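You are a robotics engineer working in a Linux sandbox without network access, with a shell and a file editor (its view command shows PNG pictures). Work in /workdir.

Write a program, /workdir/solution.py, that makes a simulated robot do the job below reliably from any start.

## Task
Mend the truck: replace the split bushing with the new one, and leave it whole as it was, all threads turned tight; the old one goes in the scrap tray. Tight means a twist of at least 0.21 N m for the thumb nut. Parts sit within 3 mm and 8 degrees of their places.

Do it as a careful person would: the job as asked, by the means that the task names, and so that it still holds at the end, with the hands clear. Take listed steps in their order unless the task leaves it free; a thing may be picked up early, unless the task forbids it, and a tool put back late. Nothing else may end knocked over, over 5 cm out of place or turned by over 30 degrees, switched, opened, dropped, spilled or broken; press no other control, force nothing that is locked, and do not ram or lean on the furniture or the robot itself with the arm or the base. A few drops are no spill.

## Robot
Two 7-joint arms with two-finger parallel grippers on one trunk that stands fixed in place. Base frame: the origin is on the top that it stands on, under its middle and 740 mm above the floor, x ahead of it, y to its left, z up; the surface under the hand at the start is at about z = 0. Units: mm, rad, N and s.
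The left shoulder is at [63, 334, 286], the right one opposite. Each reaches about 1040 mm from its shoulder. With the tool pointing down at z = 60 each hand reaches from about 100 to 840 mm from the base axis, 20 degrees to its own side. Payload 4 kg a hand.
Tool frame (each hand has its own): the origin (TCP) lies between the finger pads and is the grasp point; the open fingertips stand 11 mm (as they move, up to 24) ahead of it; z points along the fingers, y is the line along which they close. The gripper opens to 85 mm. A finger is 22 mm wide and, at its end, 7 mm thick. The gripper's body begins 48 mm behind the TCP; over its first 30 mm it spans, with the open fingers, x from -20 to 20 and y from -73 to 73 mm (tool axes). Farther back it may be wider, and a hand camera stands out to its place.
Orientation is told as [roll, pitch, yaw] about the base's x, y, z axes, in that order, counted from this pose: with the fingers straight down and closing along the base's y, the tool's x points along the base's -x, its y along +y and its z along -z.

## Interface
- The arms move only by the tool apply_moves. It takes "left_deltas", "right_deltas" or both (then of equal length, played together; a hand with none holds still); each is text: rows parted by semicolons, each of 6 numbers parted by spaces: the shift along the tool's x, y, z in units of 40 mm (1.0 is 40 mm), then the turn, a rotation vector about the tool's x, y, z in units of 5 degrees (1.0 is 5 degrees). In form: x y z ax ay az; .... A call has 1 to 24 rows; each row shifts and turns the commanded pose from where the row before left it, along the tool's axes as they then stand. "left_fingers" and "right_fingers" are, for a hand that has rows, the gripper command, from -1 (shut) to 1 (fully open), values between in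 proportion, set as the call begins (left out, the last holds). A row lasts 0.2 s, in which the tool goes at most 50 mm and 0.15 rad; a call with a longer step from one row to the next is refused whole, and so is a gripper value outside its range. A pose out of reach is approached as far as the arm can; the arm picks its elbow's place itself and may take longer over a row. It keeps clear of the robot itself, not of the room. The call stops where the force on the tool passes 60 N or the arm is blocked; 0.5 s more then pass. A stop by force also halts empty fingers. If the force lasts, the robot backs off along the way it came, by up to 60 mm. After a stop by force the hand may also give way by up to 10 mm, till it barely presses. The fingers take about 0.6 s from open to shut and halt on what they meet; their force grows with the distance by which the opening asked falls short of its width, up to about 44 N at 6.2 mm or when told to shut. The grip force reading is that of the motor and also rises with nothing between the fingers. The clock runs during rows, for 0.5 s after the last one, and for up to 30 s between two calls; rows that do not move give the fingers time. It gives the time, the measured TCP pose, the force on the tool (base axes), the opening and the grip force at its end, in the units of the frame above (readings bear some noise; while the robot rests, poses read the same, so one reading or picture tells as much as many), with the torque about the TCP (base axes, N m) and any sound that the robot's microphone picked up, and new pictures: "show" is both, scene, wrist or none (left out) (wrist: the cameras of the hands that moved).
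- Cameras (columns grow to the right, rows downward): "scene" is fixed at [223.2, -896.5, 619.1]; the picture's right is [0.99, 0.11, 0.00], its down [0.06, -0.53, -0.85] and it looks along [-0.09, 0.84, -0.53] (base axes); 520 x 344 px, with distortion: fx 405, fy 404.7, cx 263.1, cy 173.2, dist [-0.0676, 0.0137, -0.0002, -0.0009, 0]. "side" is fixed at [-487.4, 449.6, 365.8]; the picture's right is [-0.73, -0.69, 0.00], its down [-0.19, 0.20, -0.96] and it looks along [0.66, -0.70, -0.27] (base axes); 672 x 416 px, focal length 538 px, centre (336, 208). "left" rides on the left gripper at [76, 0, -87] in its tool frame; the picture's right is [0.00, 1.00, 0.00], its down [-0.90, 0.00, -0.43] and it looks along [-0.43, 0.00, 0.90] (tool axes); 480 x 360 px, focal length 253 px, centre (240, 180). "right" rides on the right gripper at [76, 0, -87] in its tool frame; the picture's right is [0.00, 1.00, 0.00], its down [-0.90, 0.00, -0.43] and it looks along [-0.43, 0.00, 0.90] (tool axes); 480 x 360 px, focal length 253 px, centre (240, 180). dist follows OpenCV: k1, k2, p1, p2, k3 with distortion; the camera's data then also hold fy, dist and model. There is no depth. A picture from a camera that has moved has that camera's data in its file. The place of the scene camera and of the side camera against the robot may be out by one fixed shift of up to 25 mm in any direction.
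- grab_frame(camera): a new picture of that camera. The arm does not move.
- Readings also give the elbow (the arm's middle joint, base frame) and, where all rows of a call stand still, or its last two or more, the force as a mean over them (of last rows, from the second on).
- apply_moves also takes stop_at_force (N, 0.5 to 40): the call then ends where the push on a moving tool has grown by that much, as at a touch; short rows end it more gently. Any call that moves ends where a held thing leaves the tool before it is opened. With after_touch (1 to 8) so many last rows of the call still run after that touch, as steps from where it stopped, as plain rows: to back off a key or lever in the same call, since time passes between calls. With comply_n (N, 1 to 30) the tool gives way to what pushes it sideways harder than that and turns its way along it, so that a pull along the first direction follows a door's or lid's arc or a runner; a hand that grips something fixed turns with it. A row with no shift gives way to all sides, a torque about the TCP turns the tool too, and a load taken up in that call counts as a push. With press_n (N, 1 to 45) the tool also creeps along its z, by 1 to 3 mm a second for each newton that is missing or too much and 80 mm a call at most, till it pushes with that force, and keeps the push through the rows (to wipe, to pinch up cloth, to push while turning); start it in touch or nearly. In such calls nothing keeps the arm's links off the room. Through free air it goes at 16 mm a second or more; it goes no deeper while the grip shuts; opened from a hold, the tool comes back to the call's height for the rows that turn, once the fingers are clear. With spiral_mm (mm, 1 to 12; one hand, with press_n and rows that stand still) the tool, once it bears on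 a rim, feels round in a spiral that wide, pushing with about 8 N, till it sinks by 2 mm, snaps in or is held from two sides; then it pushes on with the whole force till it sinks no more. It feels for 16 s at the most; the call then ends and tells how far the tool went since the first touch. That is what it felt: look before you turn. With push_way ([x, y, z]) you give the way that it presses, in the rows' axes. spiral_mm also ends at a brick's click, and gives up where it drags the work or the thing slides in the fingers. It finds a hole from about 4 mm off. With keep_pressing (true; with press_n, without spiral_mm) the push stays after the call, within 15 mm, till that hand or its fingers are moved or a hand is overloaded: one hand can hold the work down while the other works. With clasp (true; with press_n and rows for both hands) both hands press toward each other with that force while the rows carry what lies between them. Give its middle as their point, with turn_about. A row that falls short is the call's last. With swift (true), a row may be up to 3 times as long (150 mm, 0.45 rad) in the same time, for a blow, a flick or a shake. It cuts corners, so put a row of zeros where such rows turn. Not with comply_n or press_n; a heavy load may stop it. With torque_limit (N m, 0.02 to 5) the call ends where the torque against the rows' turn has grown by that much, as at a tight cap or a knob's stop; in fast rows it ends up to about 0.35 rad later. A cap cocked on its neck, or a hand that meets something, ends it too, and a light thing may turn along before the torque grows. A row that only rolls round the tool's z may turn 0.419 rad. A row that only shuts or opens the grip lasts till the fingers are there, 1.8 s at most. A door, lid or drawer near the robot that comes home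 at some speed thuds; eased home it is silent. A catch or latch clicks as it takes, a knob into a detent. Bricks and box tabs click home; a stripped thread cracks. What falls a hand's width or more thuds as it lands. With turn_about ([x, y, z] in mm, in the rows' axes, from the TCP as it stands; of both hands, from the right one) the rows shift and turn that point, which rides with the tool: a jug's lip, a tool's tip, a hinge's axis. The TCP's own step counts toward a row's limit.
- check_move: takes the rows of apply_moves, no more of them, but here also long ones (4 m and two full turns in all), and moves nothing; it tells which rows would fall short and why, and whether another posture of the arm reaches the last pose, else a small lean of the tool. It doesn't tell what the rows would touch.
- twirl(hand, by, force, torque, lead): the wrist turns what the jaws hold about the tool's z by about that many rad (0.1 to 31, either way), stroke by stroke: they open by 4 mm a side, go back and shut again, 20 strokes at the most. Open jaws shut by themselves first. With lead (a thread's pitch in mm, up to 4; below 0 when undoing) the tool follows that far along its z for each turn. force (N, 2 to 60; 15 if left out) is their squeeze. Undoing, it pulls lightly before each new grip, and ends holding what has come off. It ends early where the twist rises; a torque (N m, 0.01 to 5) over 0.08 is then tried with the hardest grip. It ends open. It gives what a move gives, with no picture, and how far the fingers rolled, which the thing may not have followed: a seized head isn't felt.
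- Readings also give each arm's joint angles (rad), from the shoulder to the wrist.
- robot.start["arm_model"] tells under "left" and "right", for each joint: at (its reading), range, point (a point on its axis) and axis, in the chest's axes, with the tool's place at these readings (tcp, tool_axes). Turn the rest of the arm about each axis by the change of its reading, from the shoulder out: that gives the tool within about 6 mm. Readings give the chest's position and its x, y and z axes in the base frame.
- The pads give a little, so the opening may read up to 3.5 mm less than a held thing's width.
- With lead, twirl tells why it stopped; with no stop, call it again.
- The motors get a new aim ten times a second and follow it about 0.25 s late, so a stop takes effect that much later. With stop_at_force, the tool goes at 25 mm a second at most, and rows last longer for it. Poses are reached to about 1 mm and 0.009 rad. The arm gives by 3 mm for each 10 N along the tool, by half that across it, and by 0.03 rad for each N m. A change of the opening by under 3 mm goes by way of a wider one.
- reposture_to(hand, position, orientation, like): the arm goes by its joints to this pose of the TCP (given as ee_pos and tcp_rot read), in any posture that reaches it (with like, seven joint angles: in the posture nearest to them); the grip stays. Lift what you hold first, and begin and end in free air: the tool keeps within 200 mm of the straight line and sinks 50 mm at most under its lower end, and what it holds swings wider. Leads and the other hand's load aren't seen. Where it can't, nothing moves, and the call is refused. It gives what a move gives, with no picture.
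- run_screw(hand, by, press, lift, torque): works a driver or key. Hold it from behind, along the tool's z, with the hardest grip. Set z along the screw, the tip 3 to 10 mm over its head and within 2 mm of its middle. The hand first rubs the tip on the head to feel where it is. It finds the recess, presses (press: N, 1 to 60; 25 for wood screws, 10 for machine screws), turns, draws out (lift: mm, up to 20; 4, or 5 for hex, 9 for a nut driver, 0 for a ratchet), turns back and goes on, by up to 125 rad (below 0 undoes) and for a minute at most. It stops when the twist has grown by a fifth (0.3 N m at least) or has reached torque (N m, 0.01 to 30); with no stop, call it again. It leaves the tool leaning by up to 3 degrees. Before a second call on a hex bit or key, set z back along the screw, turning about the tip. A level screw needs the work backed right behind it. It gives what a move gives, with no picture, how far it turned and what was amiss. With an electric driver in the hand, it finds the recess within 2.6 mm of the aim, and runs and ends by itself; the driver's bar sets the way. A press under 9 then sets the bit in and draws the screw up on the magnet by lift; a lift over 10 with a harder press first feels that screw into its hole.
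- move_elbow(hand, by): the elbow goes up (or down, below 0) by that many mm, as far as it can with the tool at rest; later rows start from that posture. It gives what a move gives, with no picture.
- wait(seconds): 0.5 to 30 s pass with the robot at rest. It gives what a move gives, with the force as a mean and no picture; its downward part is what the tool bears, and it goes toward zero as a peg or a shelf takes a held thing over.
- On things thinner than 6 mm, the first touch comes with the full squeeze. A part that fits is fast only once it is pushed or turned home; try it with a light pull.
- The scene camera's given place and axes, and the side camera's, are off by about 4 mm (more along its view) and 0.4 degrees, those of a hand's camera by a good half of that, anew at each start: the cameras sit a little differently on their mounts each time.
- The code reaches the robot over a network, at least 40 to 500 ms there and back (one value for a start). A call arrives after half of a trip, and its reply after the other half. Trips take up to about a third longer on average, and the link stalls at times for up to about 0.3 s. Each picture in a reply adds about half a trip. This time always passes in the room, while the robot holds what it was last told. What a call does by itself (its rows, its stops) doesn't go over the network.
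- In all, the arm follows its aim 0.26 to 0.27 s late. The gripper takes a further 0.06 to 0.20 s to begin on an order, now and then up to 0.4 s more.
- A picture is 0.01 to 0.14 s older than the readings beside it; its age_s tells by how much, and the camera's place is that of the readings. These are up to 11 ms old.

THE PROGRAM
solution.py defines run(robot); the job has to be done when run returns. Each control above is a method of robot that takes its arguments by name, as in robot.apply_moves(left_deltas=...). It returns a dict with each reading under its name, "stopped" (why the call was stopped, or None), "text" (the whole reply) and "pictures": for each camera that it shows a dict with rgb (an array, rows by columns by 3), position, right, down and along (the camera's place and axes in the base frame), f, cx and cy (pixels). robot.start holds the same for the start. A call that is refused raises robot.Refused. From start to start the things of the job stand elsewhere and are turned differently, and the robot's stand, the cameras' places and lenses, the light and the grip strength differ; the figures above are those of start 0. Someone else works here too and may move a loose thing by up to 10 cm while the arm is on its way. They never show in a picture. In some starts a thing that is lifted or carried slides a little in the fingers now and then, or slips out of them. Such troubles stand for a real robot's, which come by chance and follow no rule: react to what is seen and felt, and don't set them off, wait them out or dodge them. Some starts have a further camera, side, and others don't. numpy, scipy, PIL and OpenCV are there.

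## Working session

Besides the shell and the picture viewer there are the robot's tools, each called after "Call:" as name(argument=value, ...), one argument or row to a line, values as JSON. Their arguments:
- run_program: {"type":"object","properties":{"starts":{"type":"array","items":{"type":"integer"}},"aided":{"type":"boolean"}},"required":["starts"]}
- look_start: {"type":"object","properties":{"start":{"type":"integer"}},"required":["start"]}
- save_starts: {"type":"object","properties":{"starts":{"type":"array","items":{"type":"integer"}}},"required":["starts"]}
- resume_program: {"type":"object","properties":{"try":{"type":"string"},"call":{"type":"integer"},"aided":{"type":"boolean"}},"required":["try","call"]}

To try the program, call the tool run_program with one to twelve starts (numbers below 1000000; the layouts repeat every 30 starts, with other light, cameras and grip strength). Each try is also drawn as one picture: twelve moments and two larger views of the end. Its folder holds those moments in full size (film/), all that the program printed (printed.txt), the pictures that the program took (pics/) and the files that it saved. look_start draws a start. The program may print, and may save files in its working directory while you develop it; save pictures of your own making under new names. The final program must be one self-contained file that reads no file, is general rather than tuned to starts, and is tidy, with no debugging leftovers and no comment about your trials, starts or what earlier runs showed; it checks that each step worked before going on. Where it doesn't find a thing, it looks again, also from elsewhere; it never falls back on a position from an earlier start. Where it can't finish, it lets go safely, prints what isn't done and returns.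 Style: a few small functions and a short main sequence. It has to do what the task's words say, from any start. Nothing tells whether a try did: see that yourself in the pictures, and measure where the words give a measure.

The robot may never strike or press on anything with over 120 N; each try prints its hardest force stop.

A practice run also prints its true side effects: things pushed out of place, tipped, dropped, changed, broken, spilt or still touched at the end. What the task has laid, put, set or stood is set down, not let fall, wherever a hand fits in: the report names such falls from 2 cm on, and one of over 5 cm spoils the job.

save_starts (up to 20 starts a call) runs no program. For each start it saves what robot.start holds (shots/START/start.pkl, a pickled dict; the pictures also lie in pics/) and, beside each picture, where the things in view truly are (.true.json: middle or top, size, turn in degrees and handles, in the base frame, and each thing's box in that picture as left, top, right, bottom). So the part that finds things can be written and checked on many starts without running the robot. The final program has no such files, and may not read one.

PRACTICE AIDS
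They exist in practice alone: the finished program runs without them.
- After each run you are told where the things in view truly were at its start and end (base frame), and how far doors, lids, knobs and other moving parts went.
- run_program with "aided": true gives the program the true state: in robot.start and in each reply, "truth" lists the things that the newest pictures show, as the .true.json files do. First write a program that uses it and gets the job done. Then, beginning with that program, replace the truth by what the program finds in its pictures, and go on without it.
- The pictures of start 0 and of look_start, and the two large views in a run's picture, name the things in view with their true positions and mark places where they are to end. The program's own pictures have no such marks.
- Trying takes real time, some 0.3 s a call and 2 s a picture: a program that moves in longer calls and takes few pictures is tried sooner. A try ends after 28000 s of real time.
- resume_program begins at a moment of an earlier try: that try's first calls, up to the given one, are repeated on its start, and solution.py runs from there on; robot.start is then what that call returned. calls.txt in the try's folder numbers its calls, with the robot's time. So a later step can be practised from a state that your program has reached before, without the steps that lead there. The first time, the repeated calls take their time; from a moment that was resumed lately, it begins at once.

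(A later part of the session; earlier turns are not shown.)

View /workdir/runs/016_start31/film.png

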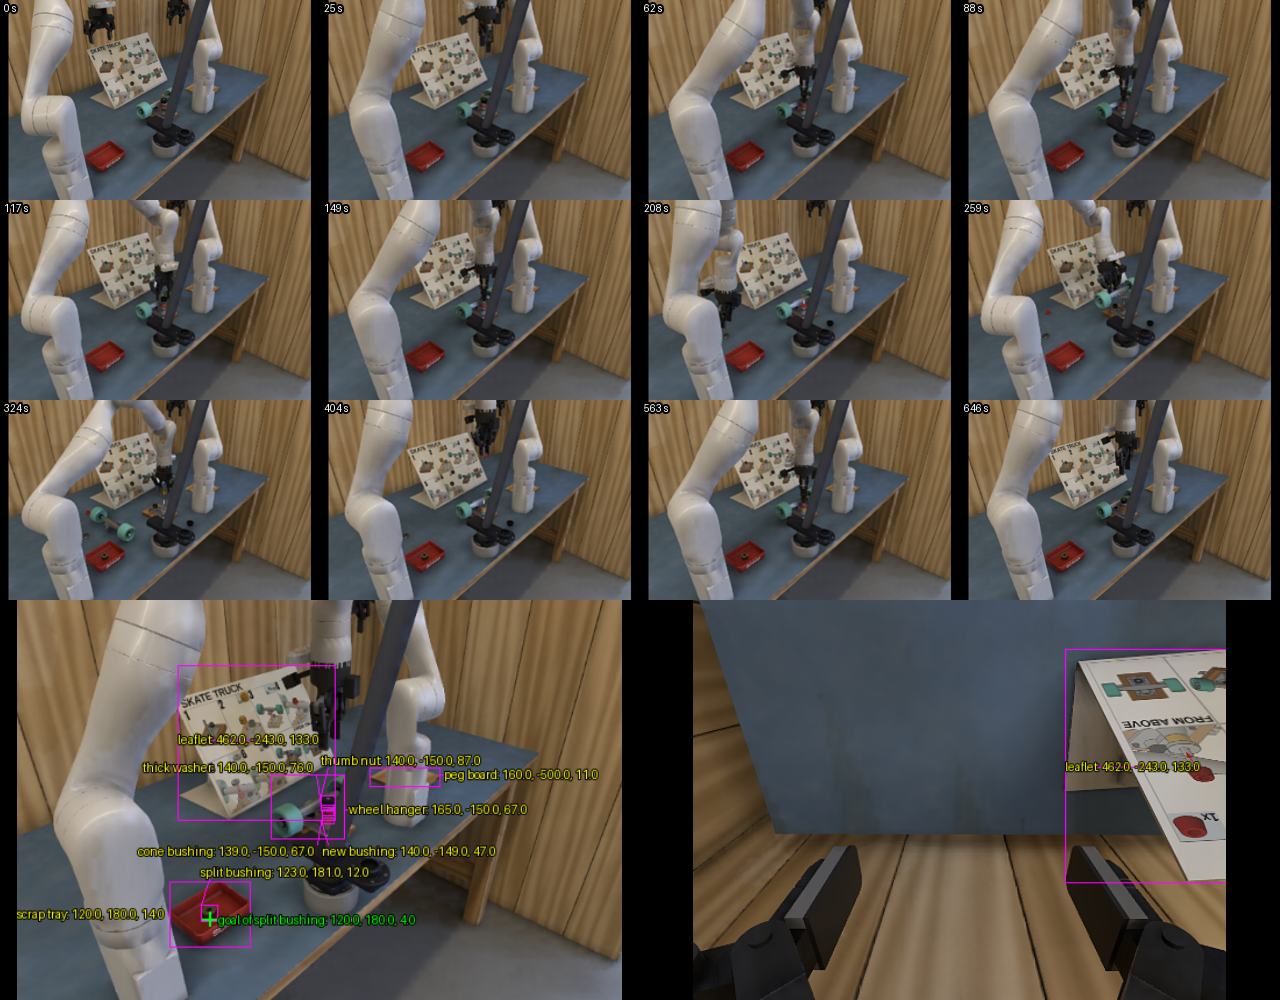

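```bash
cd /workdir && cut -c1-200 runs/016_start31/printed.txt | grep -v "stroke\|regrip_nut\|shut_on\|check \[\|travel<" | sed -e 's/the force on the tool changed by as much as was asked.*/touch/' | sed -n 9,200p
```

```text
       find truck: 0.00 None 
       look new[257, -289, 8]y-90t0 hanger[164, -150, 67]y-90t0 cone[140, -150, 67]y-90t0 washer[140, -150, 76]y-90t0 nut[140, -150, 87]y-90t0 split[140, -150, 48]y-90t0
       look new[257, -289, 8]y-90t0 hanger[164, -150, 67]y-90t0 cone[140, -150, 67]y-90t0 washer[140, -150, 76]y-90t0 nut[140, -150, 87]y-90t0 split[140, -150, 48]y-90t0
       look new[257, -289, 8]y-90t0 hanger[164, -150, 67]y-90t0 cone[140, -150, 67]y-90t0 washer[140, -150, 76]y-90t0 nut[140, -150, 87]y-90t0 split[140, -150, 48]y-90t0
       look new[257, -289, 8]y-90t0 hanger[164, -150, 67]y-90t0 cone[140, -150, 67]y-90t0 washer[140, -150, 76]y-90t0 nut[140, -150, 87]y-90t0 split[140, -150, 48]y-90t0
       truck [ 139.9 -149.6    0. ] [ 0.  0. -0.] 0.8834914 [ 0.09  2.83 -0.78] [ 0.11 -0.07 -0.04]
       find new bushing: 0.94 [ 254.7 -288.7   -1.9] [0. 0. 0.] [0.94]
       find new bushing: 0.00 None 0.08
       find new bushing: 0.93 [ 257.6 -288.8   -0.7] [0. 0. 0.] [0.91]
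       find new bushing: 0.98 [ 258.3 -288.6   -3.1] [0. 0. 0.] [0.92]
       find new bushing: 0.00 None 0.15
       find new bushing: 0.95 [ 256.7 -288.4    0.2] [0. 0. 0.] [0.94]
       find scrap tray: 0.65 [122.5 179.7   0. ] [ 0.   0.  90.1] 
       find scrap tray: 0.00 None 
       find scrap tray: 0.00 None 
       find scrap tray: 0.00 None 
       find scrap tray: 0.45 [120.8 176.3   0. ] [ 0.   0.  95.4] 
       find scrap tray: 0.00 None 
       chosen of 250, cost 52
[ WARN:0@47.211] global loadsave.cpp:1063 imwrite_ Unsupported depth image for selected encoder is fallbacked to CV_8U.
== take off the thumb nut
 137.7 feel<unscrew         l  5 [ 140.1 -149.8  117.8] e[ 0.2 -0.2 -5. ] y-140.5 t0.3 F[-0.1 -1.8  0.8] Tz-0.01 w29.4 sw-20 ["stopped in row 3 (left hand): the force on the tool changed by as much as
 150.3 feel<unscrew         l  5 [ 139.8 -150.2  118.9] e[-0.4 -0.4 -4.9] y-139.9 t0.3 F[-2.6 -2.8  0. ] Tz0.05 w30.2 sw-20 ["stopped in row 3 (left hand): the force on the tool changed by as much as 
 166.2 feel<unscrew         l  5 [ 139.7 -149.2  124.9] e[-0.3  0.3 -0.1] y-140.3 t0.2 F[ 1.2 -2.8  0. ] Tz-0.02 w28.5 sw-20 
 167.7 unscrew<take         l  4 [ 139.3 -148.6  139.4] e[-0.7  0.9  0.4] y-140.6 t0.2 F[ 0.3  0.5 -0.6] Tz0.0 w28.5 sw-20 
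       chosen of 250, cost 29
       look new[257, -289, 8]y-90t0 hanger[165, -150, 66]y-89t3 cone[140, -150, 68]y-89t3 washer[140, -150, 77]y-88t3 nut[20, -178, 42]y139t0 split[140, -150, 48]y-90t2
       grip thumb nut 0.81 [ 0.24 -0.54 -1.27  0.    0.01  0.  ] slid 0.86 [ 1.6  -0.62 -2.9  -0.   -0.01 -0.  ]
 176.2 feel<set_down        l 12 [  19.1 -181.7   31.4] e[-0.9 -1.7  7.2] y-150.0 t0.2 F[-0.7  0.2  0.5] Tz-0.03 w28.5 sw-12 ["stopped in row 12 (left hand): the force on the tool changed by as much a
 177.3 fingers<release      l  1 [  19.3 -181.7   31.3] e[ 0.2  0.  -0.1] y-150.0 t0.2 F[0.7 0.5 0.8] Tz0.02 w41.7 sw-11 
 178.8 release<set_down     l  4 [  20.  -183.7   91.2] e[ 1.  -1.8 -0.2] y-150.0 t0.2 F[-1.  -0.7 -0.3] Tz-0.03 w41.7 sw-12 
       look new[257, -289, 8]y-90t0 hanger[165, -150, 66]y-89t3 cone[140, -150, 68]y-89t3 washer[140, -150, 77]y-88t3 nut[19, -182, 8]y138t0 split[140, -150, 48]y-90t2
       find thumb nut: 0.00 None 0.27
       look new[257, -289, 8]y-90t0 hanger[165, -150, 66]y-89t3 cone[140, -150, 68]y-89t3 washer[140, -150, 77]y-88t3 nut[19, -182, 8]y138t0 split[140, -150, 48]y-90t2
       find thumb nut: 0.86 [  17.9 -182.4   -6.3] [0. 0. 0.] [0.73]
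== take off the thick washer
       chosen of 10, cost 203
 186.9 fingers<hover_over   l  1 [ 123.9 -150.1  160.1] e[-0.9 -0.3  1.4] y179.7 t10.1 F[ 0.7  0.2 -0.7] Tz0.0 w41.7 sw-8 
 188.2 pick<take            l  3 [ 129.8 -149.7  131.8] e[-0.1 -0.1 -0.6] y-179.9 t10.1 F[ 0.6  0.5 -0.2] Tz0.03 w41.7 sw-10 
 190.9 feel<pick            l 10 [ 135.3 -149.9   98. ] e[-0.5 -0.3 -0.9] y-179.9 t10.1 F[-0.3  0.   0.8] Tz0.01 w41.7 sw-10 
 194.8 pick<take            l  7 [ 136.9 -148.1  131.5] e[ 1.3  1.6 -0.8] y-179.9 t10.1 F[-0.7 -0.2 -0.3] Tz0.0 w26.7 sw-10 
       chosen of 250, cost 69
       look new[257, -289, 8]y-90t0 hanger[165, -150, 66]y-89t3 cone[140, -150, 67]y-89t3 washer[282, 161, 41]y-58t2 nut[19, -182, 8]y138t0 split[140, -150, 48]y-90t1
       grip thick washer 0.74 [-2.17 -0.38  0.56  0.   -0.02  0.  ] slid 0.79 [-3.99 -0.51  0.59 -0.    0.16 -0.  ]
 204.8 feel<set_down        l 13 [278.1 157.3  25.4] e[ 2.1 -0.4  8.5] y-150.1 t10.1 F[ 0.3 -0.4  0.9] Tz0.01 w26.7 sw-10 ["stopped in row 11 (left hand): the force on the tool changed by as much as w
 206.1 fingers<release      l  1 [277.3 156.5  25.4] e[-0.8 -0.8  0. ] y-150.1 t10.1 F[ 0.  -0.3  0.6] Tz-0.03 w39.7 sw-10 
 207.6 release<set_down     l  4 [268.6 151.3  84.6] e[-0.5 -0.7  0.1] y-150.1 t10.1 F[ 0.7 -1.1 -0.4] Tz-0.05 w39.7 sw-11 
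       look new[257, -289, 8]y-90t0 hanger[165, -150, 66]y-89t3 cone[140, -150, 67]y-89t3 washer[282, 159, 3]y-58t0 nut[19, -182, 8]y138t0 split[140, -150, 48]y-90t1
       find thick washer: 0.88 [282.  159.7  -1.5] [0. 0. 0.] [0.93]
== take off the cone bushing
       chosen of 10, cost 259
 215.0 fingers<hover_over   l  1 [ 125.9 -150.5  147.7] e[ 0.4 -0.7  0.8] y-180.0 t9.9 F[-0.2  0.3  0. ] Tz-0.01 w39.7 sw-12 
 216.3 pick<take            l  3 [ 129.6 -150.4  120.7] e[-0.3 -0.8 -0.4] y179.9 t9.9 F[-0.3 -0.3  0. ] Tz0.01 w39.7 sw-12 
 219.0 feel<pick            l 10 [ 136.4 -149.    86.8] e[ 0.6  0.6 -0.8] y-180.0 t9.9 F[ 0.3 -1.1 -0.3] Tz-0.04 w39.7 sw-13 
 222.8 pick<take            l  9 [ 135.8 -148.5  131.5] e[-0.2  0.9 -1.5] y-180.0 t9.9 F[ 0.   0.3 -0.3] Tz-0.02 w23.5 sw-12 
       chosen of 250, cost 71
       look new[257, -289, 8]y-90t0 hanger[165, -150, 66]y-91t3 cone[420, 58, 40]y-29t2 washer[282, 159, 3]y-58t0 nut[19, -182, 8]y138t0 split[140, -150, 48]y-90t2
       grip cone bushing 0.66 [-0.64 -0.21 -1.21 -0.   -0.02  0.  ] slid 0.75 [ 0.13 -0.38 -3.02  0.    0.02 -0.  ]
 235.2 feel<set_down        l 12 [418.1  56.5  26.1] e[ 0.  -0.2  6.2] y-120.1 t10.2 F[-0.8  0.4  0.4] Tz0.0 w23.5 sw-22 ["stopped in row 11 (left hand): the force on the tool changed by as much as wa
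 236.5 fingers<release      l  1 [418.7  56.9  26. ] e[ 0.6  0.4 -0.1] y-120.1 t10.1 F[0.4 0.2 0.3] Tz-0.01 w36.2 sw-22 
 238.1 release<set_down     l  4 [413.5  47.3  85.7] e[0.5 0.1 0.5] y-120.1 t10.0 F[0.1 0.3 0.3] Tz0.01 w36.2 sw-22 
       look new[257, -289, 8]y-90t0 hanger[165, -150, 66]y-91t3 cone[420, 60, 6]y-29t0 washer[282, 159, 3]y-58t0 nut[19, -182, 8]y138t0 split[140, -150, 48]y-90t2
       find cone bushing: 0.98 [420.2  60.7  -1.7] [0. 0. 0.] [0.94]
== take off the wheel hanger
       chosen of 1, cost 382
 251.0 fingers<hover_over   l  1 [ 211.9 -151.6  123.3] e[-0.  -1.4  0. ] y-0.0 t12.5 F[0.1 0.3 0.9] Tz0.01 w36.2 sw14 
       look new[257, -289, 8]y-90t0 hanger[165, -150, 66]y-91t3 cone[420, 60, 6]y-29t0 washer[282, 159, 3]y-58t0 nut[19, -182, 8]y138t0 split[140, -150, 48]y-90t2
       find wheel hanger: 0.75 [ 140.1 -149.2   55.6] [ 0.   3.4 -0.6] 
 252.7 pick<take            l  3 [ 208.5 -150.1   95.5] e[-0.5 -0.1  0.9] y-0.6 t15.8 F[ 0.2  0.4 -0.5] Tz0.0 w36.2 sw15 
 255.4 feel<pick            l 10 [ 199.8 -149.2   63.4] e[0.1 0.6 1.5] y-0.6 t15.8 F[-0.2  0.4  0.5] Tz0.02 w36.2 sw16 
 259.4 pick<take            l 10 [ 200.1 -148.7  115.1] e[0.4 1.  1.2] y-0.6 t15.8 F[ 0.2 -0.4 -4.1] Tz0.01 w23.5 sw14 
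       chosen of 98, cost 59
       look new[257, -289, 8]y-90t0 hanger[239, 52, 64]y0t25 cone[420, 60, 6]y-29t0 washer[282, 159, 3]y-58t0 nut[19, -182, 8]y138t0 split[140, -150, 48]y-90t0
       grip wheel hanger 0.82 [ 0.11 -0.27 -0.31 -0.   -0.01  0.  ] slid 0.82 [ 0.11 -0.27 -0.31 -0.   -0.01  0.  ]
 269.8 feel<set_down        l 13 [238.7  84.6  42.4] e[-1.3  0.2 10.1] y90.3 t11.5 F[ 0.  -0.9 -4.1] Tz-0.01 w23.5 sw-1 ["stopped in row 11 (left hand): the force on the tool changed by as much as was
 271.4 fingers<release      l  1 [238.4  83.6  42.2] e[-0.3 -1.  -0.2] y90.0 t11.6 F[-0.7 -0.3  0.1] Tz0.02 w36.2 sw-1 
 273.1 release<set_down     l  5 [239.8  72.3 102.6] e[ 1.2 -0.3  1.4] y90.0 t11.6 F[-1.1 -0.5  0.3] Tz-0.03 w36.2 sw-0 
       look new[257, -289, 8]y-90t0 hanger[239, 52, 28]y0t25 cone[420, 60, 6]y-29t0 washer[282, 159, 3]y-58t0 nut[19, -182, 8]y138t0 split[140, -150, 48]y-90t0
       find wheel hanger: 0.89 [238.9  34.6   7.3] [  0.1 -25.2  90.3] 
== scrap the split bushing
       chosen of 91, cost 272
 281.8 fingers<hover_over   l  1 [  97.2 -151.9  119.4] e[-0.5 -1.6 -0. ] y-0.0 t29.8 F[0.  0.  0.3] Tz0.04 w39.8 sw10 
 283.1 pick<take            l  3 [ 110.7 -149.7   96.3] e[-0.3 -0.1 -0.5] y-0.0 t29.8 F[-0.8  0.5 -0.5] Tz-0.01 w39.8 sw10 
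 285.8 feel<pick            l 10 [ 128.6 -148.8   68.1] e[0.6 0.8 0.7] y-0.0 t29.8 F[ 0.2  0.2 -0.1] Tz0.01 w39.8 sw9 
 290.4 pick<take            l 13 [ 129.  -148.9  134.2] e[ 0.8  0.5 -0. ] y-0.1 t30.0 F[ 0.4 -0.2  0.5] Tz0.02 w24.8 sw10 
       chosen of 18, cost 64
       look new[257, -289, 8]y-90t0 hanger[239, 52, 28]y0t25 cone[420, 60, 6]y-29t0 washer[282, 159, 3]y-58t0 nut[19, -182, 8]y138t0 split[121, 179, 88]y-10t11
       find scrap tray: 0.34 [121.8 181.5   0. ] [ 0.   0.  92.1] 
 299.3 scrap<transfer       l  4 [121.2 173.8  71.5] e[ 0.   1.5 -0.2] y79.8 t19.8 F[-0.4  0.4  0.4] Tz0.02 w24.8 sw3 
       look new[257, -289, 8]y-90t0 hanger[239, 52, 28]y0t25 cone[420, 60, 6]y-29t0 washer[282, 159, 3]y-58t0 nut[19, -182, 8]y138t0 split[123, 182, 50]y-10t11
       grip split bushing 0.86 [ 0.05 -0.32  0.2  -0.    0.01 -0.  ] slid 0.86 [ 0.05 -0.32  0.2  -0.    0.01 -0.  ]
 302.8 feel<set_down        l 13 [121.2 172.5  35.4] e[0.  0.2 7.9] y79.8 t19.9 F[0.2 0.6 0.4] Tz-0.02 w24.8 sw2 ["stopped in row 12 (left hand): touch
 304.5 fingers<release      l  1 [122.  171.9  35.4] e[ 0.8 -0.6  0. ] y79.8 t19.9 F[0.2 0.6 1.4] Tz-0.02 w37.7 sw2 
 306.2 release<set_down     l  5 [119.7 150.9  91.2] e[ 2.1 -1.5 -0.6] y79.8 t19.9 F[-0.2 -0.9 -0.8] Tz0.02 w37.7 sw4 
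       look new[257, -289, 8]y-90t0 hanger[239, 52, 28]y0t25 cone[420, 60, 6]y-29t0 washer[282, 159, 3]y-58t0 nut[19, -182, 8]y138t0 split[123, 181, 12]y-9t0
       find split bushing: 0.97 [123.5 181.2   3.3] [0. 0. 0.] [0.87, 0.86]
== mount the new bushing
       chosen of 72, cost 176
 315.6 fingers<hover_over   l  1 [ 252.5 -281.2   84.4] e[-0.6  0.3 -1.1] y119.9 t5.1 F[-0.2  0.   0.2] Tz0.01 w39.6 sw2 
       look new[257, -289, 8]y-90t0 hanger[239, 52, 28]y0t25 cone[420, 60, 6]y-29t0 washer[282, 159, 3]y-58t0 nut[19, -182, 8]y138t0 split[123, 181, 12]y-9t0
       find new bushing: 0.96 [ 257.6 -288.9   -0.5] [0. 0. 0.] [0.94]
 317.4 pick<take            l  3 [ 255.1 -285.1   59.8] e[-0.  -0.4 -0. ] y119.9 t5.1 F[ 0.3  0.2 -0.6] Tz0.0 w39.6 sw1 
 320.3 feel<pick            l 10 [ 256.9 -286.6   24.9] e[ 0.3  0.6 -1.1] y119.9 t5.1 F[ 0.  -0.1  0.7] Tz-0.01 w39.6 sw2 
 323.4 pick<take            l  6 [ 257.1 -286.3   50.6] e[ 0.4  0.7 -0. ] y119.9 t5.1 F[ 0.  -0.1  0.1] Tz0.01 w24.4 sw2 
       chosen of 10, cost 551
       look new[140, -152, 117]y-31t0 hanger[239, 52, 28]y0t25 cone[420, 60, 6]y-29t0 washer[282, 159, 3]y-58t0 nut[19, -182, 8]y138t0 split[123, 181, 12]y-9t0
       grip new bushing 0.70 [-0.83 -0.36 -0.05 -0.    0.01  0.  ] slid 0.70 [-0.83 -0.36 -0.05 -0.    0.01  0.  ]
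 331.4 thread<mount         l  4 [ 137.1 -150.7  123.6] e[ 0.2 -0.7  0.8] y-180.0 t4.3 F[-0.3  0.9  0. ] Tz0.0 w24.4 sw-6 
 332.5 thread<mount         l  2 [ 137.  -150.6  122.7] e[ 0.1 -0.6 -0.1] y-180.0 t4.3 F[ 0.1  0.7 -0.2] Tz0.0 w24.4 sw-6 
 334.9 feel<thread          l  8 [ 137.5 -149.5  114.7] e[ 0.6  0.7 -0.1] y180.0 t4.4 F[ 2.6 -1.   0.9] Tz0.03 w24.4 sw-6 
 340.4 feel<thread          l 24 [ 138.2 -149.4   67.7] e[1.3 0.8 0.5] y-180.0 t4.3 F[-1.7 -1.4  0.3] Tz0.03 w24.1 sw-6 
 341.6 feel<thread          l  3 [ 138.  -149.4   65.3] e[1.1 0.8 2.1] y-180.0 t4.4 F[-0.9 -1.6  3.6] Tz0.03 w24.1 sw-6 
 343.0 fingers<release      l  1 [ 138.3 -147.9   63. ] e[ 1.4  2.3 -0.2] y-180.0 t4.4 F[ 0.3 -0.3  1. ] Tz0.0 w37.4 sw-6 
 344.5 release<mount        l  4 [ 134.5 -149.   123.9] e[2.  1.2 0.8] y-180.0 t4.4 F[-0.1  0.7 -0.1] Tz0.01 w37.4 sw-7 
== mount the wheel hanger
       chosen of 1, cost 182
 353.1 fingers<hover_over   l  1 [239.6  71.6  99.2] e[ 0.6  0.7 -0.5] y90.4 t12.7 F[ 0.8  0.2 -0.3] Tz-0.01 w37.4 sw1 
       look new[140, -149, 48]y-31t0 hanger[239, 52, 28]y0t25 cone[420, 60, 6]y-29t0 washer[282, 159, 3]y-58t0 nut[19, -182, 8]y138t0 split[123, 181, 12]y-9t0
       find wheel hanger: 0.87 [239.2  34.6   7.1] [  0.1 -24.9  90.3] 
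 354.7 pick<take            l  3 [239.2  76.4  75. ] e[ 0.1 -0.4  0.9] y90.4 t12.4 F[ 0.1 -0.6  0.3] Tz0.02 w37.4 sw0 
 357.4 feel<pick            l 10 [238.8  82.2  40.1] e[-0.2 -1.9 -0.8] y90.4 t12.4 F[ 0.8 -0.9  0.4] Tz0.04 w37.4 sw-0 
 360.7 pick<take            l  6 [239.9  82.8  65.9] e[ 1.  -0.7  0.3] y90.3 t12.4 F[-0.2  0.2 -3.8] Tz-0.01 w23.7 sw-0 
       chosen of 1, cost 1689
       look new[140, -149, 48]y-31t0 hanger[165, -152, 121]y-90t0 cone[420, 60, 6]y-29t0 washer[282, 159, 3]y-58t0 nut[19, -182, 8]y138t0 split[123, 181, 12]y-9t0
       grip wheel hanger 0.73 [-0.04  0.33 -0.39  0.01 -0.02 -0.  ] slid 0.73 [-0.04  0.33 -0.39  0.01 -0.02 -0.  ]
 369.5 thread<mount         l  5 [ 197.7 -149.6  106.4] e[ 0.4  0.2 -0.3] y0.0 t13.8 F[-0.9  0.  -5.3] Tz-0.02 w23.7 sw15 
 371.8 feel<thread          l  8 [ 197.1 -148.9   99. ] e[-0.3  0.8  0.4] y0.0 t13.7 F[ 0.9 -0.3 -3.6] Tz0.04 w23.7 sw15 
 376.5 feel<thread          l 20 [ 197.7 -150.    63.9] e[ 0.4 -0.5  1.9] y0.0 t13.9 F[-0.6 -0.2 -2.8] Tz0.01 w23.7 sw16 ["stopped in row 20 (left hand): the force on the tool changed by as much as wa
 377.6 fingers<release      l  1 [ 197.7 -150.1   64. ] e[ 0.  -0.1  0.1] y0.0 t13.9 F[-0.1  0.4  0.4] Tz-0.04 w37.1 sw16 
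 379.1 release<mount        l  4 [ 212.7 -147.3  122.8] e[0.6 2.5 0.7] y0.0 t13.8 F[ 0.1  0.3 -0.2] Tz-0.03 w37.1 sw15 
       look new[140, -150, 48]y-31t0 hanger[165, -150, 66]y-90t3 cone[420, 60, 6]y-29t0 washer[282, 159, 3]y-58t0 nut[19, -182, 8]y138t0 split[123, 181, 12]y-9t0
       find wheel hanger: 0.78 [ 140.2 -149.9   55.1] [ 0.1  2.1 -0.1] 
== mount the cone bushing
       chosen of 50, cost 107
 387.6 fingers<hover_over   l  1 [420.4  61.7  84.1] e[ 0.1  0.3 -0.8] y29.8 t0.3 F[-0.9  0.2 -0.5] Tz0.02 w39.2 sw6 
       look new[140, -150, 48]y-31t0 hanger[165, -150, 66]y-90t3 cone[420, 60, 6]y-29t0 washer[282, 159, 3]y-58t0 nut[19, -182, 8]y138t0 split[123, 181, 12]y-9t0
       find cone bushing: 0.98 [421.   60.7  -2.4] [0. 0. 0.] [0.93]
 389.3 pick<take            l  3 [418.9  59.9  58. ] e[-1.3 -0.3 -1.1] y29.8 t0.1 F[ 0.8 -0.9 -0.5] Tz-0.03 w39.2 sw6 
 390.4 pick<take            l  2 [420.2  59.7  57.7] e[ 0.  -0.5 -1.4] y29.8 t0.1 F[ 0.3 -0.3 -1.1] Tz0.02 w39.2 sw6 
 391.5 pick<take            l  2 [419.8  59.9  58.7] e[-0.4 -0.3 -0.4] y29.8 t0.1 F[ 0.2  0.  -0.7] Tz0.0 w39.2 sw6 
 394.2 feel<pick            l 10 [421.3  61.1  25.3] e[1.1 0.9 0.2] y30.2 t0.1 F[ 0.8 -0.1  0.1] Tz0.03 w39.2 sw6 
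 397.2 pick<take            l  6 [421.3  59.5  50.8] e[ 0.8 -0.9  0.6] y30.2 t0.1 F[ 0.2 -0.6 -0.5] Tz-0.01 w23.6 sw6 
       chosen of 2, cost 556
       look new[140, -150, 48]y-31t0 hanger[165, -150, 66]y-90t3 cone[138, -149, 115]y121t0 washer[282, 159, 3]y-58t0 nut[19, -182, 8]y138t0 split[123, 181, 12]y-9t0
       grip cone bushing 0.74 [ 0.11 -0.5  -1.41 -0.    0.02  0.  ] slid 0.77 [ 1.22 -0.41 -3.24 -0.    0.02  0.  ]
 407.9 thread<mount         l  4 [ 138.2 -150.5  124.9] e[-0.9 -0.4  0.5] y180.0 t1.3 F[-0.4  1.1  0.6] Tz-0.03 w23.6 sw-4 
 409.0 thread<mount         l  2 [ 138.7 -149.8  124.8] e[-0.4  0.3  0.4] y180.0 t1.3 F[0.  0.4 0.8] Tz0.02 w23.6 sw-4 
 411.3 feel<thread          l  8 [ 138.9 -149.5  116.8] e[-0.1  0.5  0.3] y180.0 t1.3 F[-0.8  0.4 -0.3] Tz0.01 w23.6 sw-5 
 415.4 feel<thread          l 17 [ 138.9 -150.1   87.2] e[-0.1 -0.2  1.5] y180.0 t1.3 F[0.  0.6 0.9] Tz-0.03 w23.6 sw-4 
 416.6 fingers<release      l  1 [ 139.  -150.    85.7] e[ 0.1 -0.1 -0.4] y180.0 t1.3 F[ 0.  -0.3 -0.1] Tz-0.01 w36.4 sw-3 
 418.1 release<mount        l  4 [ 138.4 -150.6  145.6] e[-1.9 -0.8 -0.5] y180.0 t1.3 F[1.2 0.3 0. ] Tz0.03 w36.4 sw-3 
== mount the thick washer
       chosen of 46, cost 88
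 425.4 fingers<hover_over   l  1 [282.7 156.6  84.5] e[ 0.3 -2.3  0.1] y-150.0 t0.1 F[0.3 0.5 0.2] Tz-0.02 w41.1 sw-7 
       look new[140, -150, 48]y-31t1 hanger[165, -150, 66]y-90t3 cone[140, -150, 67]y121t3 washer[282, 159, 3]y-58t0 nut[19, -182, 8]y138t0 split[123, 181, 12]y-9t0
       find thick washer: 0.95 [281.9 159.8  -0.3] [0. 0. 0.] [0.98]
 427.1 pick<take            l  3 [283.  158.   59.7] e[ 1.  -1.8  1.3] y-150.0 t0.0 F[ 0.1  0.6 -0.5] Tz0.0 w41.1 sw-6 
 428.2 pick<take            l  2 [282.3 158.7  58.8] e[ 0.3 -1.1  0.4] y-150.0 t0.1 F[-1.3  0.3 -0.9] Tz0.01 w41.1 sw-7 
 430.9 feel<pick            l 10 [282.  160.4  24.7] e[0.  0.6 0.3] y-150.0 t0.1 F[-0.3  0.7  0.5] Tz-0.03 w41.1 sw-4 
 433.9 pick<take            l  6 [282.5 160.9  49.3] e[ 0.5  0.9 -0.2] y-150.0 t0.1 F[0.2 1.3 0. ] Tz-0.02 w26.9 sw-6 
       chosen of 2, cost 560
       look new[140, -150, 48]y-31t1 hanger[165, -150, 66]y-90t3 cone[140, -150, 67]y121t3 washer[138, -149, 110]y92t1 nut[19, -182, 8]y138t0 split[123, 181, 12]y-9t0
       grip thick washer 0.69 [-0.27 -0.04  0.08  0.   -0.   -0.  ] slid 0.82 [ 3.78  0.18 -4.8   0.    0.01  0.  ]
 446.1 thread<mount         l  3 [ 134.2 -149.9  126.2] e[-1.4 -0.1 -0.8] y0.1 t0.3 F[ 0.   0.2 -0.6] Tz-0.03 w26.9 sw8 
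 447.2 thread<mount         l  2 [ 135.8 -149.9  127.3] e[ 0.2 -0.1  0.3] y0.1 t0.2 F[ 0.3 -0.1  0. ] Tz0.02 w26.9 sw9 
 449.6 feel<thread          l  8 [ 135.8 -150.2  119.6] e[ 0.1 -0.4  0.5] y0.1 t0.3 F[0.  0.  0.2] Tz-0.01 w26.9 sw8 ["stopped in row 8 (left hand): the force on the tool changed by as much as was ask
 450.9 feel<thread          l 11 [ 135.7 -150.3  119.6] e[-0.1 -0.1 19.2] y0.1 t0.3 F[-0.2 -0.3  0. ] Tz-0.02 w26.9 sw8 ["stopped in row 3 (left hand): the force on the tool changed by as much as was 
 452.2 feel<thread          l 11 [ 135.8 -150.4  119.6] e[ 0.1 -0.1 19.2] y0.1 t0.3 F[0.5 0.7 0.7] Tz0.02 w26.9 sw8 ["stopped in row 3 (left hand): the force on the tool changed by as much as was aske
 453.5 feel<thread          l 11 [ 135.7 -150.6  119.6] e[-0.1 -0.2 19.2] y0.1 t0.3 F[-0.8 -0.3  0.8] Tz0.03 w26.9 sw8 ["stopped in row 3 (left hand): the force on the tool changed by as much as was a
 455.2 thread<mount         l  5 [ 136.2 -149.5  136.7] e[ 0.6  0.3 -1.3] y0.1 t0.2 F[ 0.5  0.4 -0.3] Tz-0.01 w26.9 sw9 
the thick washer does not go down the kingpin
       chosen of 2, cost 530
       look new[140, -150, 48]y-31t1 hanger[165, -150, 66]y-90t3 cone[140, -150, 67]y121t3 washer[137, -149, 115]y92t1 nut[19, -182, 8]y138t0 split[123, 181, 12]y-9t0
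       grip thick washer 0.78 [-0.82  0.01  0.21  0.    0.01 -0.  ] slid 0.78 [-0.82  0.01  0.21  0.    0.01 -0.  ]
 457.3 thread<mount         l  4 [ 136.2 -149.5  126.9] e[-0.1  0.3  0.2] y0.1 t0.5 F[-1.2  0.1 -0.5] Tz0.0 w26.9 sw9 
 459.6 feel<thread          l  8 [ 135.8 -149.6  119.6] e[-0.5  0.1  0.8] y0.1 t0.7 F[-0.3 -1.3  0.4] Tz-0.03 w26.9 sw9 
 460.8 feel<thread          l 11 [ 135.7 -149.4  119.6] e[-0.4  0.3 20. ] y0.1 t0.6 F[ 0.5 -0.8  1.6] Tz-0.03 w26.9 sw9 ["stopped in row 3 (left hand): the force on the tool changed by as much as was 
 462.1 feel<thread          l 11 [ 136.  -149.4  119.6] e[ 0.3  0.  19.4] y0.1 t0.6 F[-0.1 -0.4  0.9] Tz0.01 w26.9 sw9 ["stopped in row 3 (left hand): the force on the tool changed by as much as was a
 463.3 feel<thread          l 11 [ 135.9 -149.3  119.6] e[-0.1  0.1 19.4] y0.1 t0.6 F[-0.2  0.5  0.6] Tz0.0 w26.9 sw9 ["stopped in row 3 (left hand): the force on the tool changed by as much as was as
 465.0 thread<mount         l  5 [ 136.8 -149.8  137.4] e[ 0.5 -0.  -0.3] y-0.4 t0.9 F[ 0.  -0.6 -0.7] Tz0.01 w26.9 sw9 
the thick washer does not go down the kingpin
       chosen of 2, cost 530
       look new[140, -150, 48]y-31t1 hanger[165, -150, 66]y-90t3 cone[140, -150, 67]y121t3 washer[138, -150, 116]y92t1 nut[19, -182, 8]y138t0 split[123, 181, 12]y-9t0
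       grip thick washer 0.79 [-0.14  0.12  0.93 -0.    0.01 -0.  ] slid 0.82 [ 0.28  0.16  0.86  0.   -0.16  0.  ]
 467.1 thread<mount         l  4 [ 135.3 -150.   125.4] e[-0.9 -0.1 -0.4] y-0.4 t0.9 F[-0.2  0.8 -0.6] Tz0.0 w26.9 sw9 
 468.2 thread<mount         l  2 [ 135.7 -150.1  125.9] e[-0.5 -0.2  0.1] y0.0 t1.1 F[-0.2 -0.4 -0.8] Tz0.0 w26.9 sw9 
 470.5 feel<thread          l  8 [ 137.  -149.6  119. ] e[0.9 0.4 1.2] y0.0 t1.1 F[ 1.  -0.2  1.3] Tz-0.04 w26.9 sw9 
 471.8 feel<thread          l 11 [ 137.7 -149.   118.8] e[ 1.4  0.9 20.4] y0.0 t1.1 F[ 1.1 -1.5  0.7] Tz0.0 w26.9 sw9 ["stopped in row 3 (left hand): the force on the tool changed by as much as was as
 473.0 feel<thread          l 11 [ 137.9 -149.5  117.6] e[ 0.2 -0.5 18.4] y-0.0 t1.4 F[ 2.5 -2.4 -1.6] Tz0.02 w26.9 sw8 ["stopped in row 3 (left hand): the force on the tool changed by as much as was 
 475.9 feel<thread          l 11 [ 138.  -149.6  100.8] e[ 0.1 -0.1  1.6] y0.0 t1.3 F[ 3.1 -2.4  1. ] Tz0.01 w26.9 sw9 
 477.4 fingers<release      l  1 [ 138.  -149.5  100.5] e[ 0.1 -0.   1.3] y0.0 t1.4 F[-0.7  0.1 -0.4] Tz0.01 w40.9 sw9 
 478.9 release<mount        l  4 [ 134.3 -150.9  160.2] e[-2.2 -1.5  1. ] y0.0 t1.1 F[ 0.   0.4 -0.7] Tz0.02 w40.9 sw9 
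```

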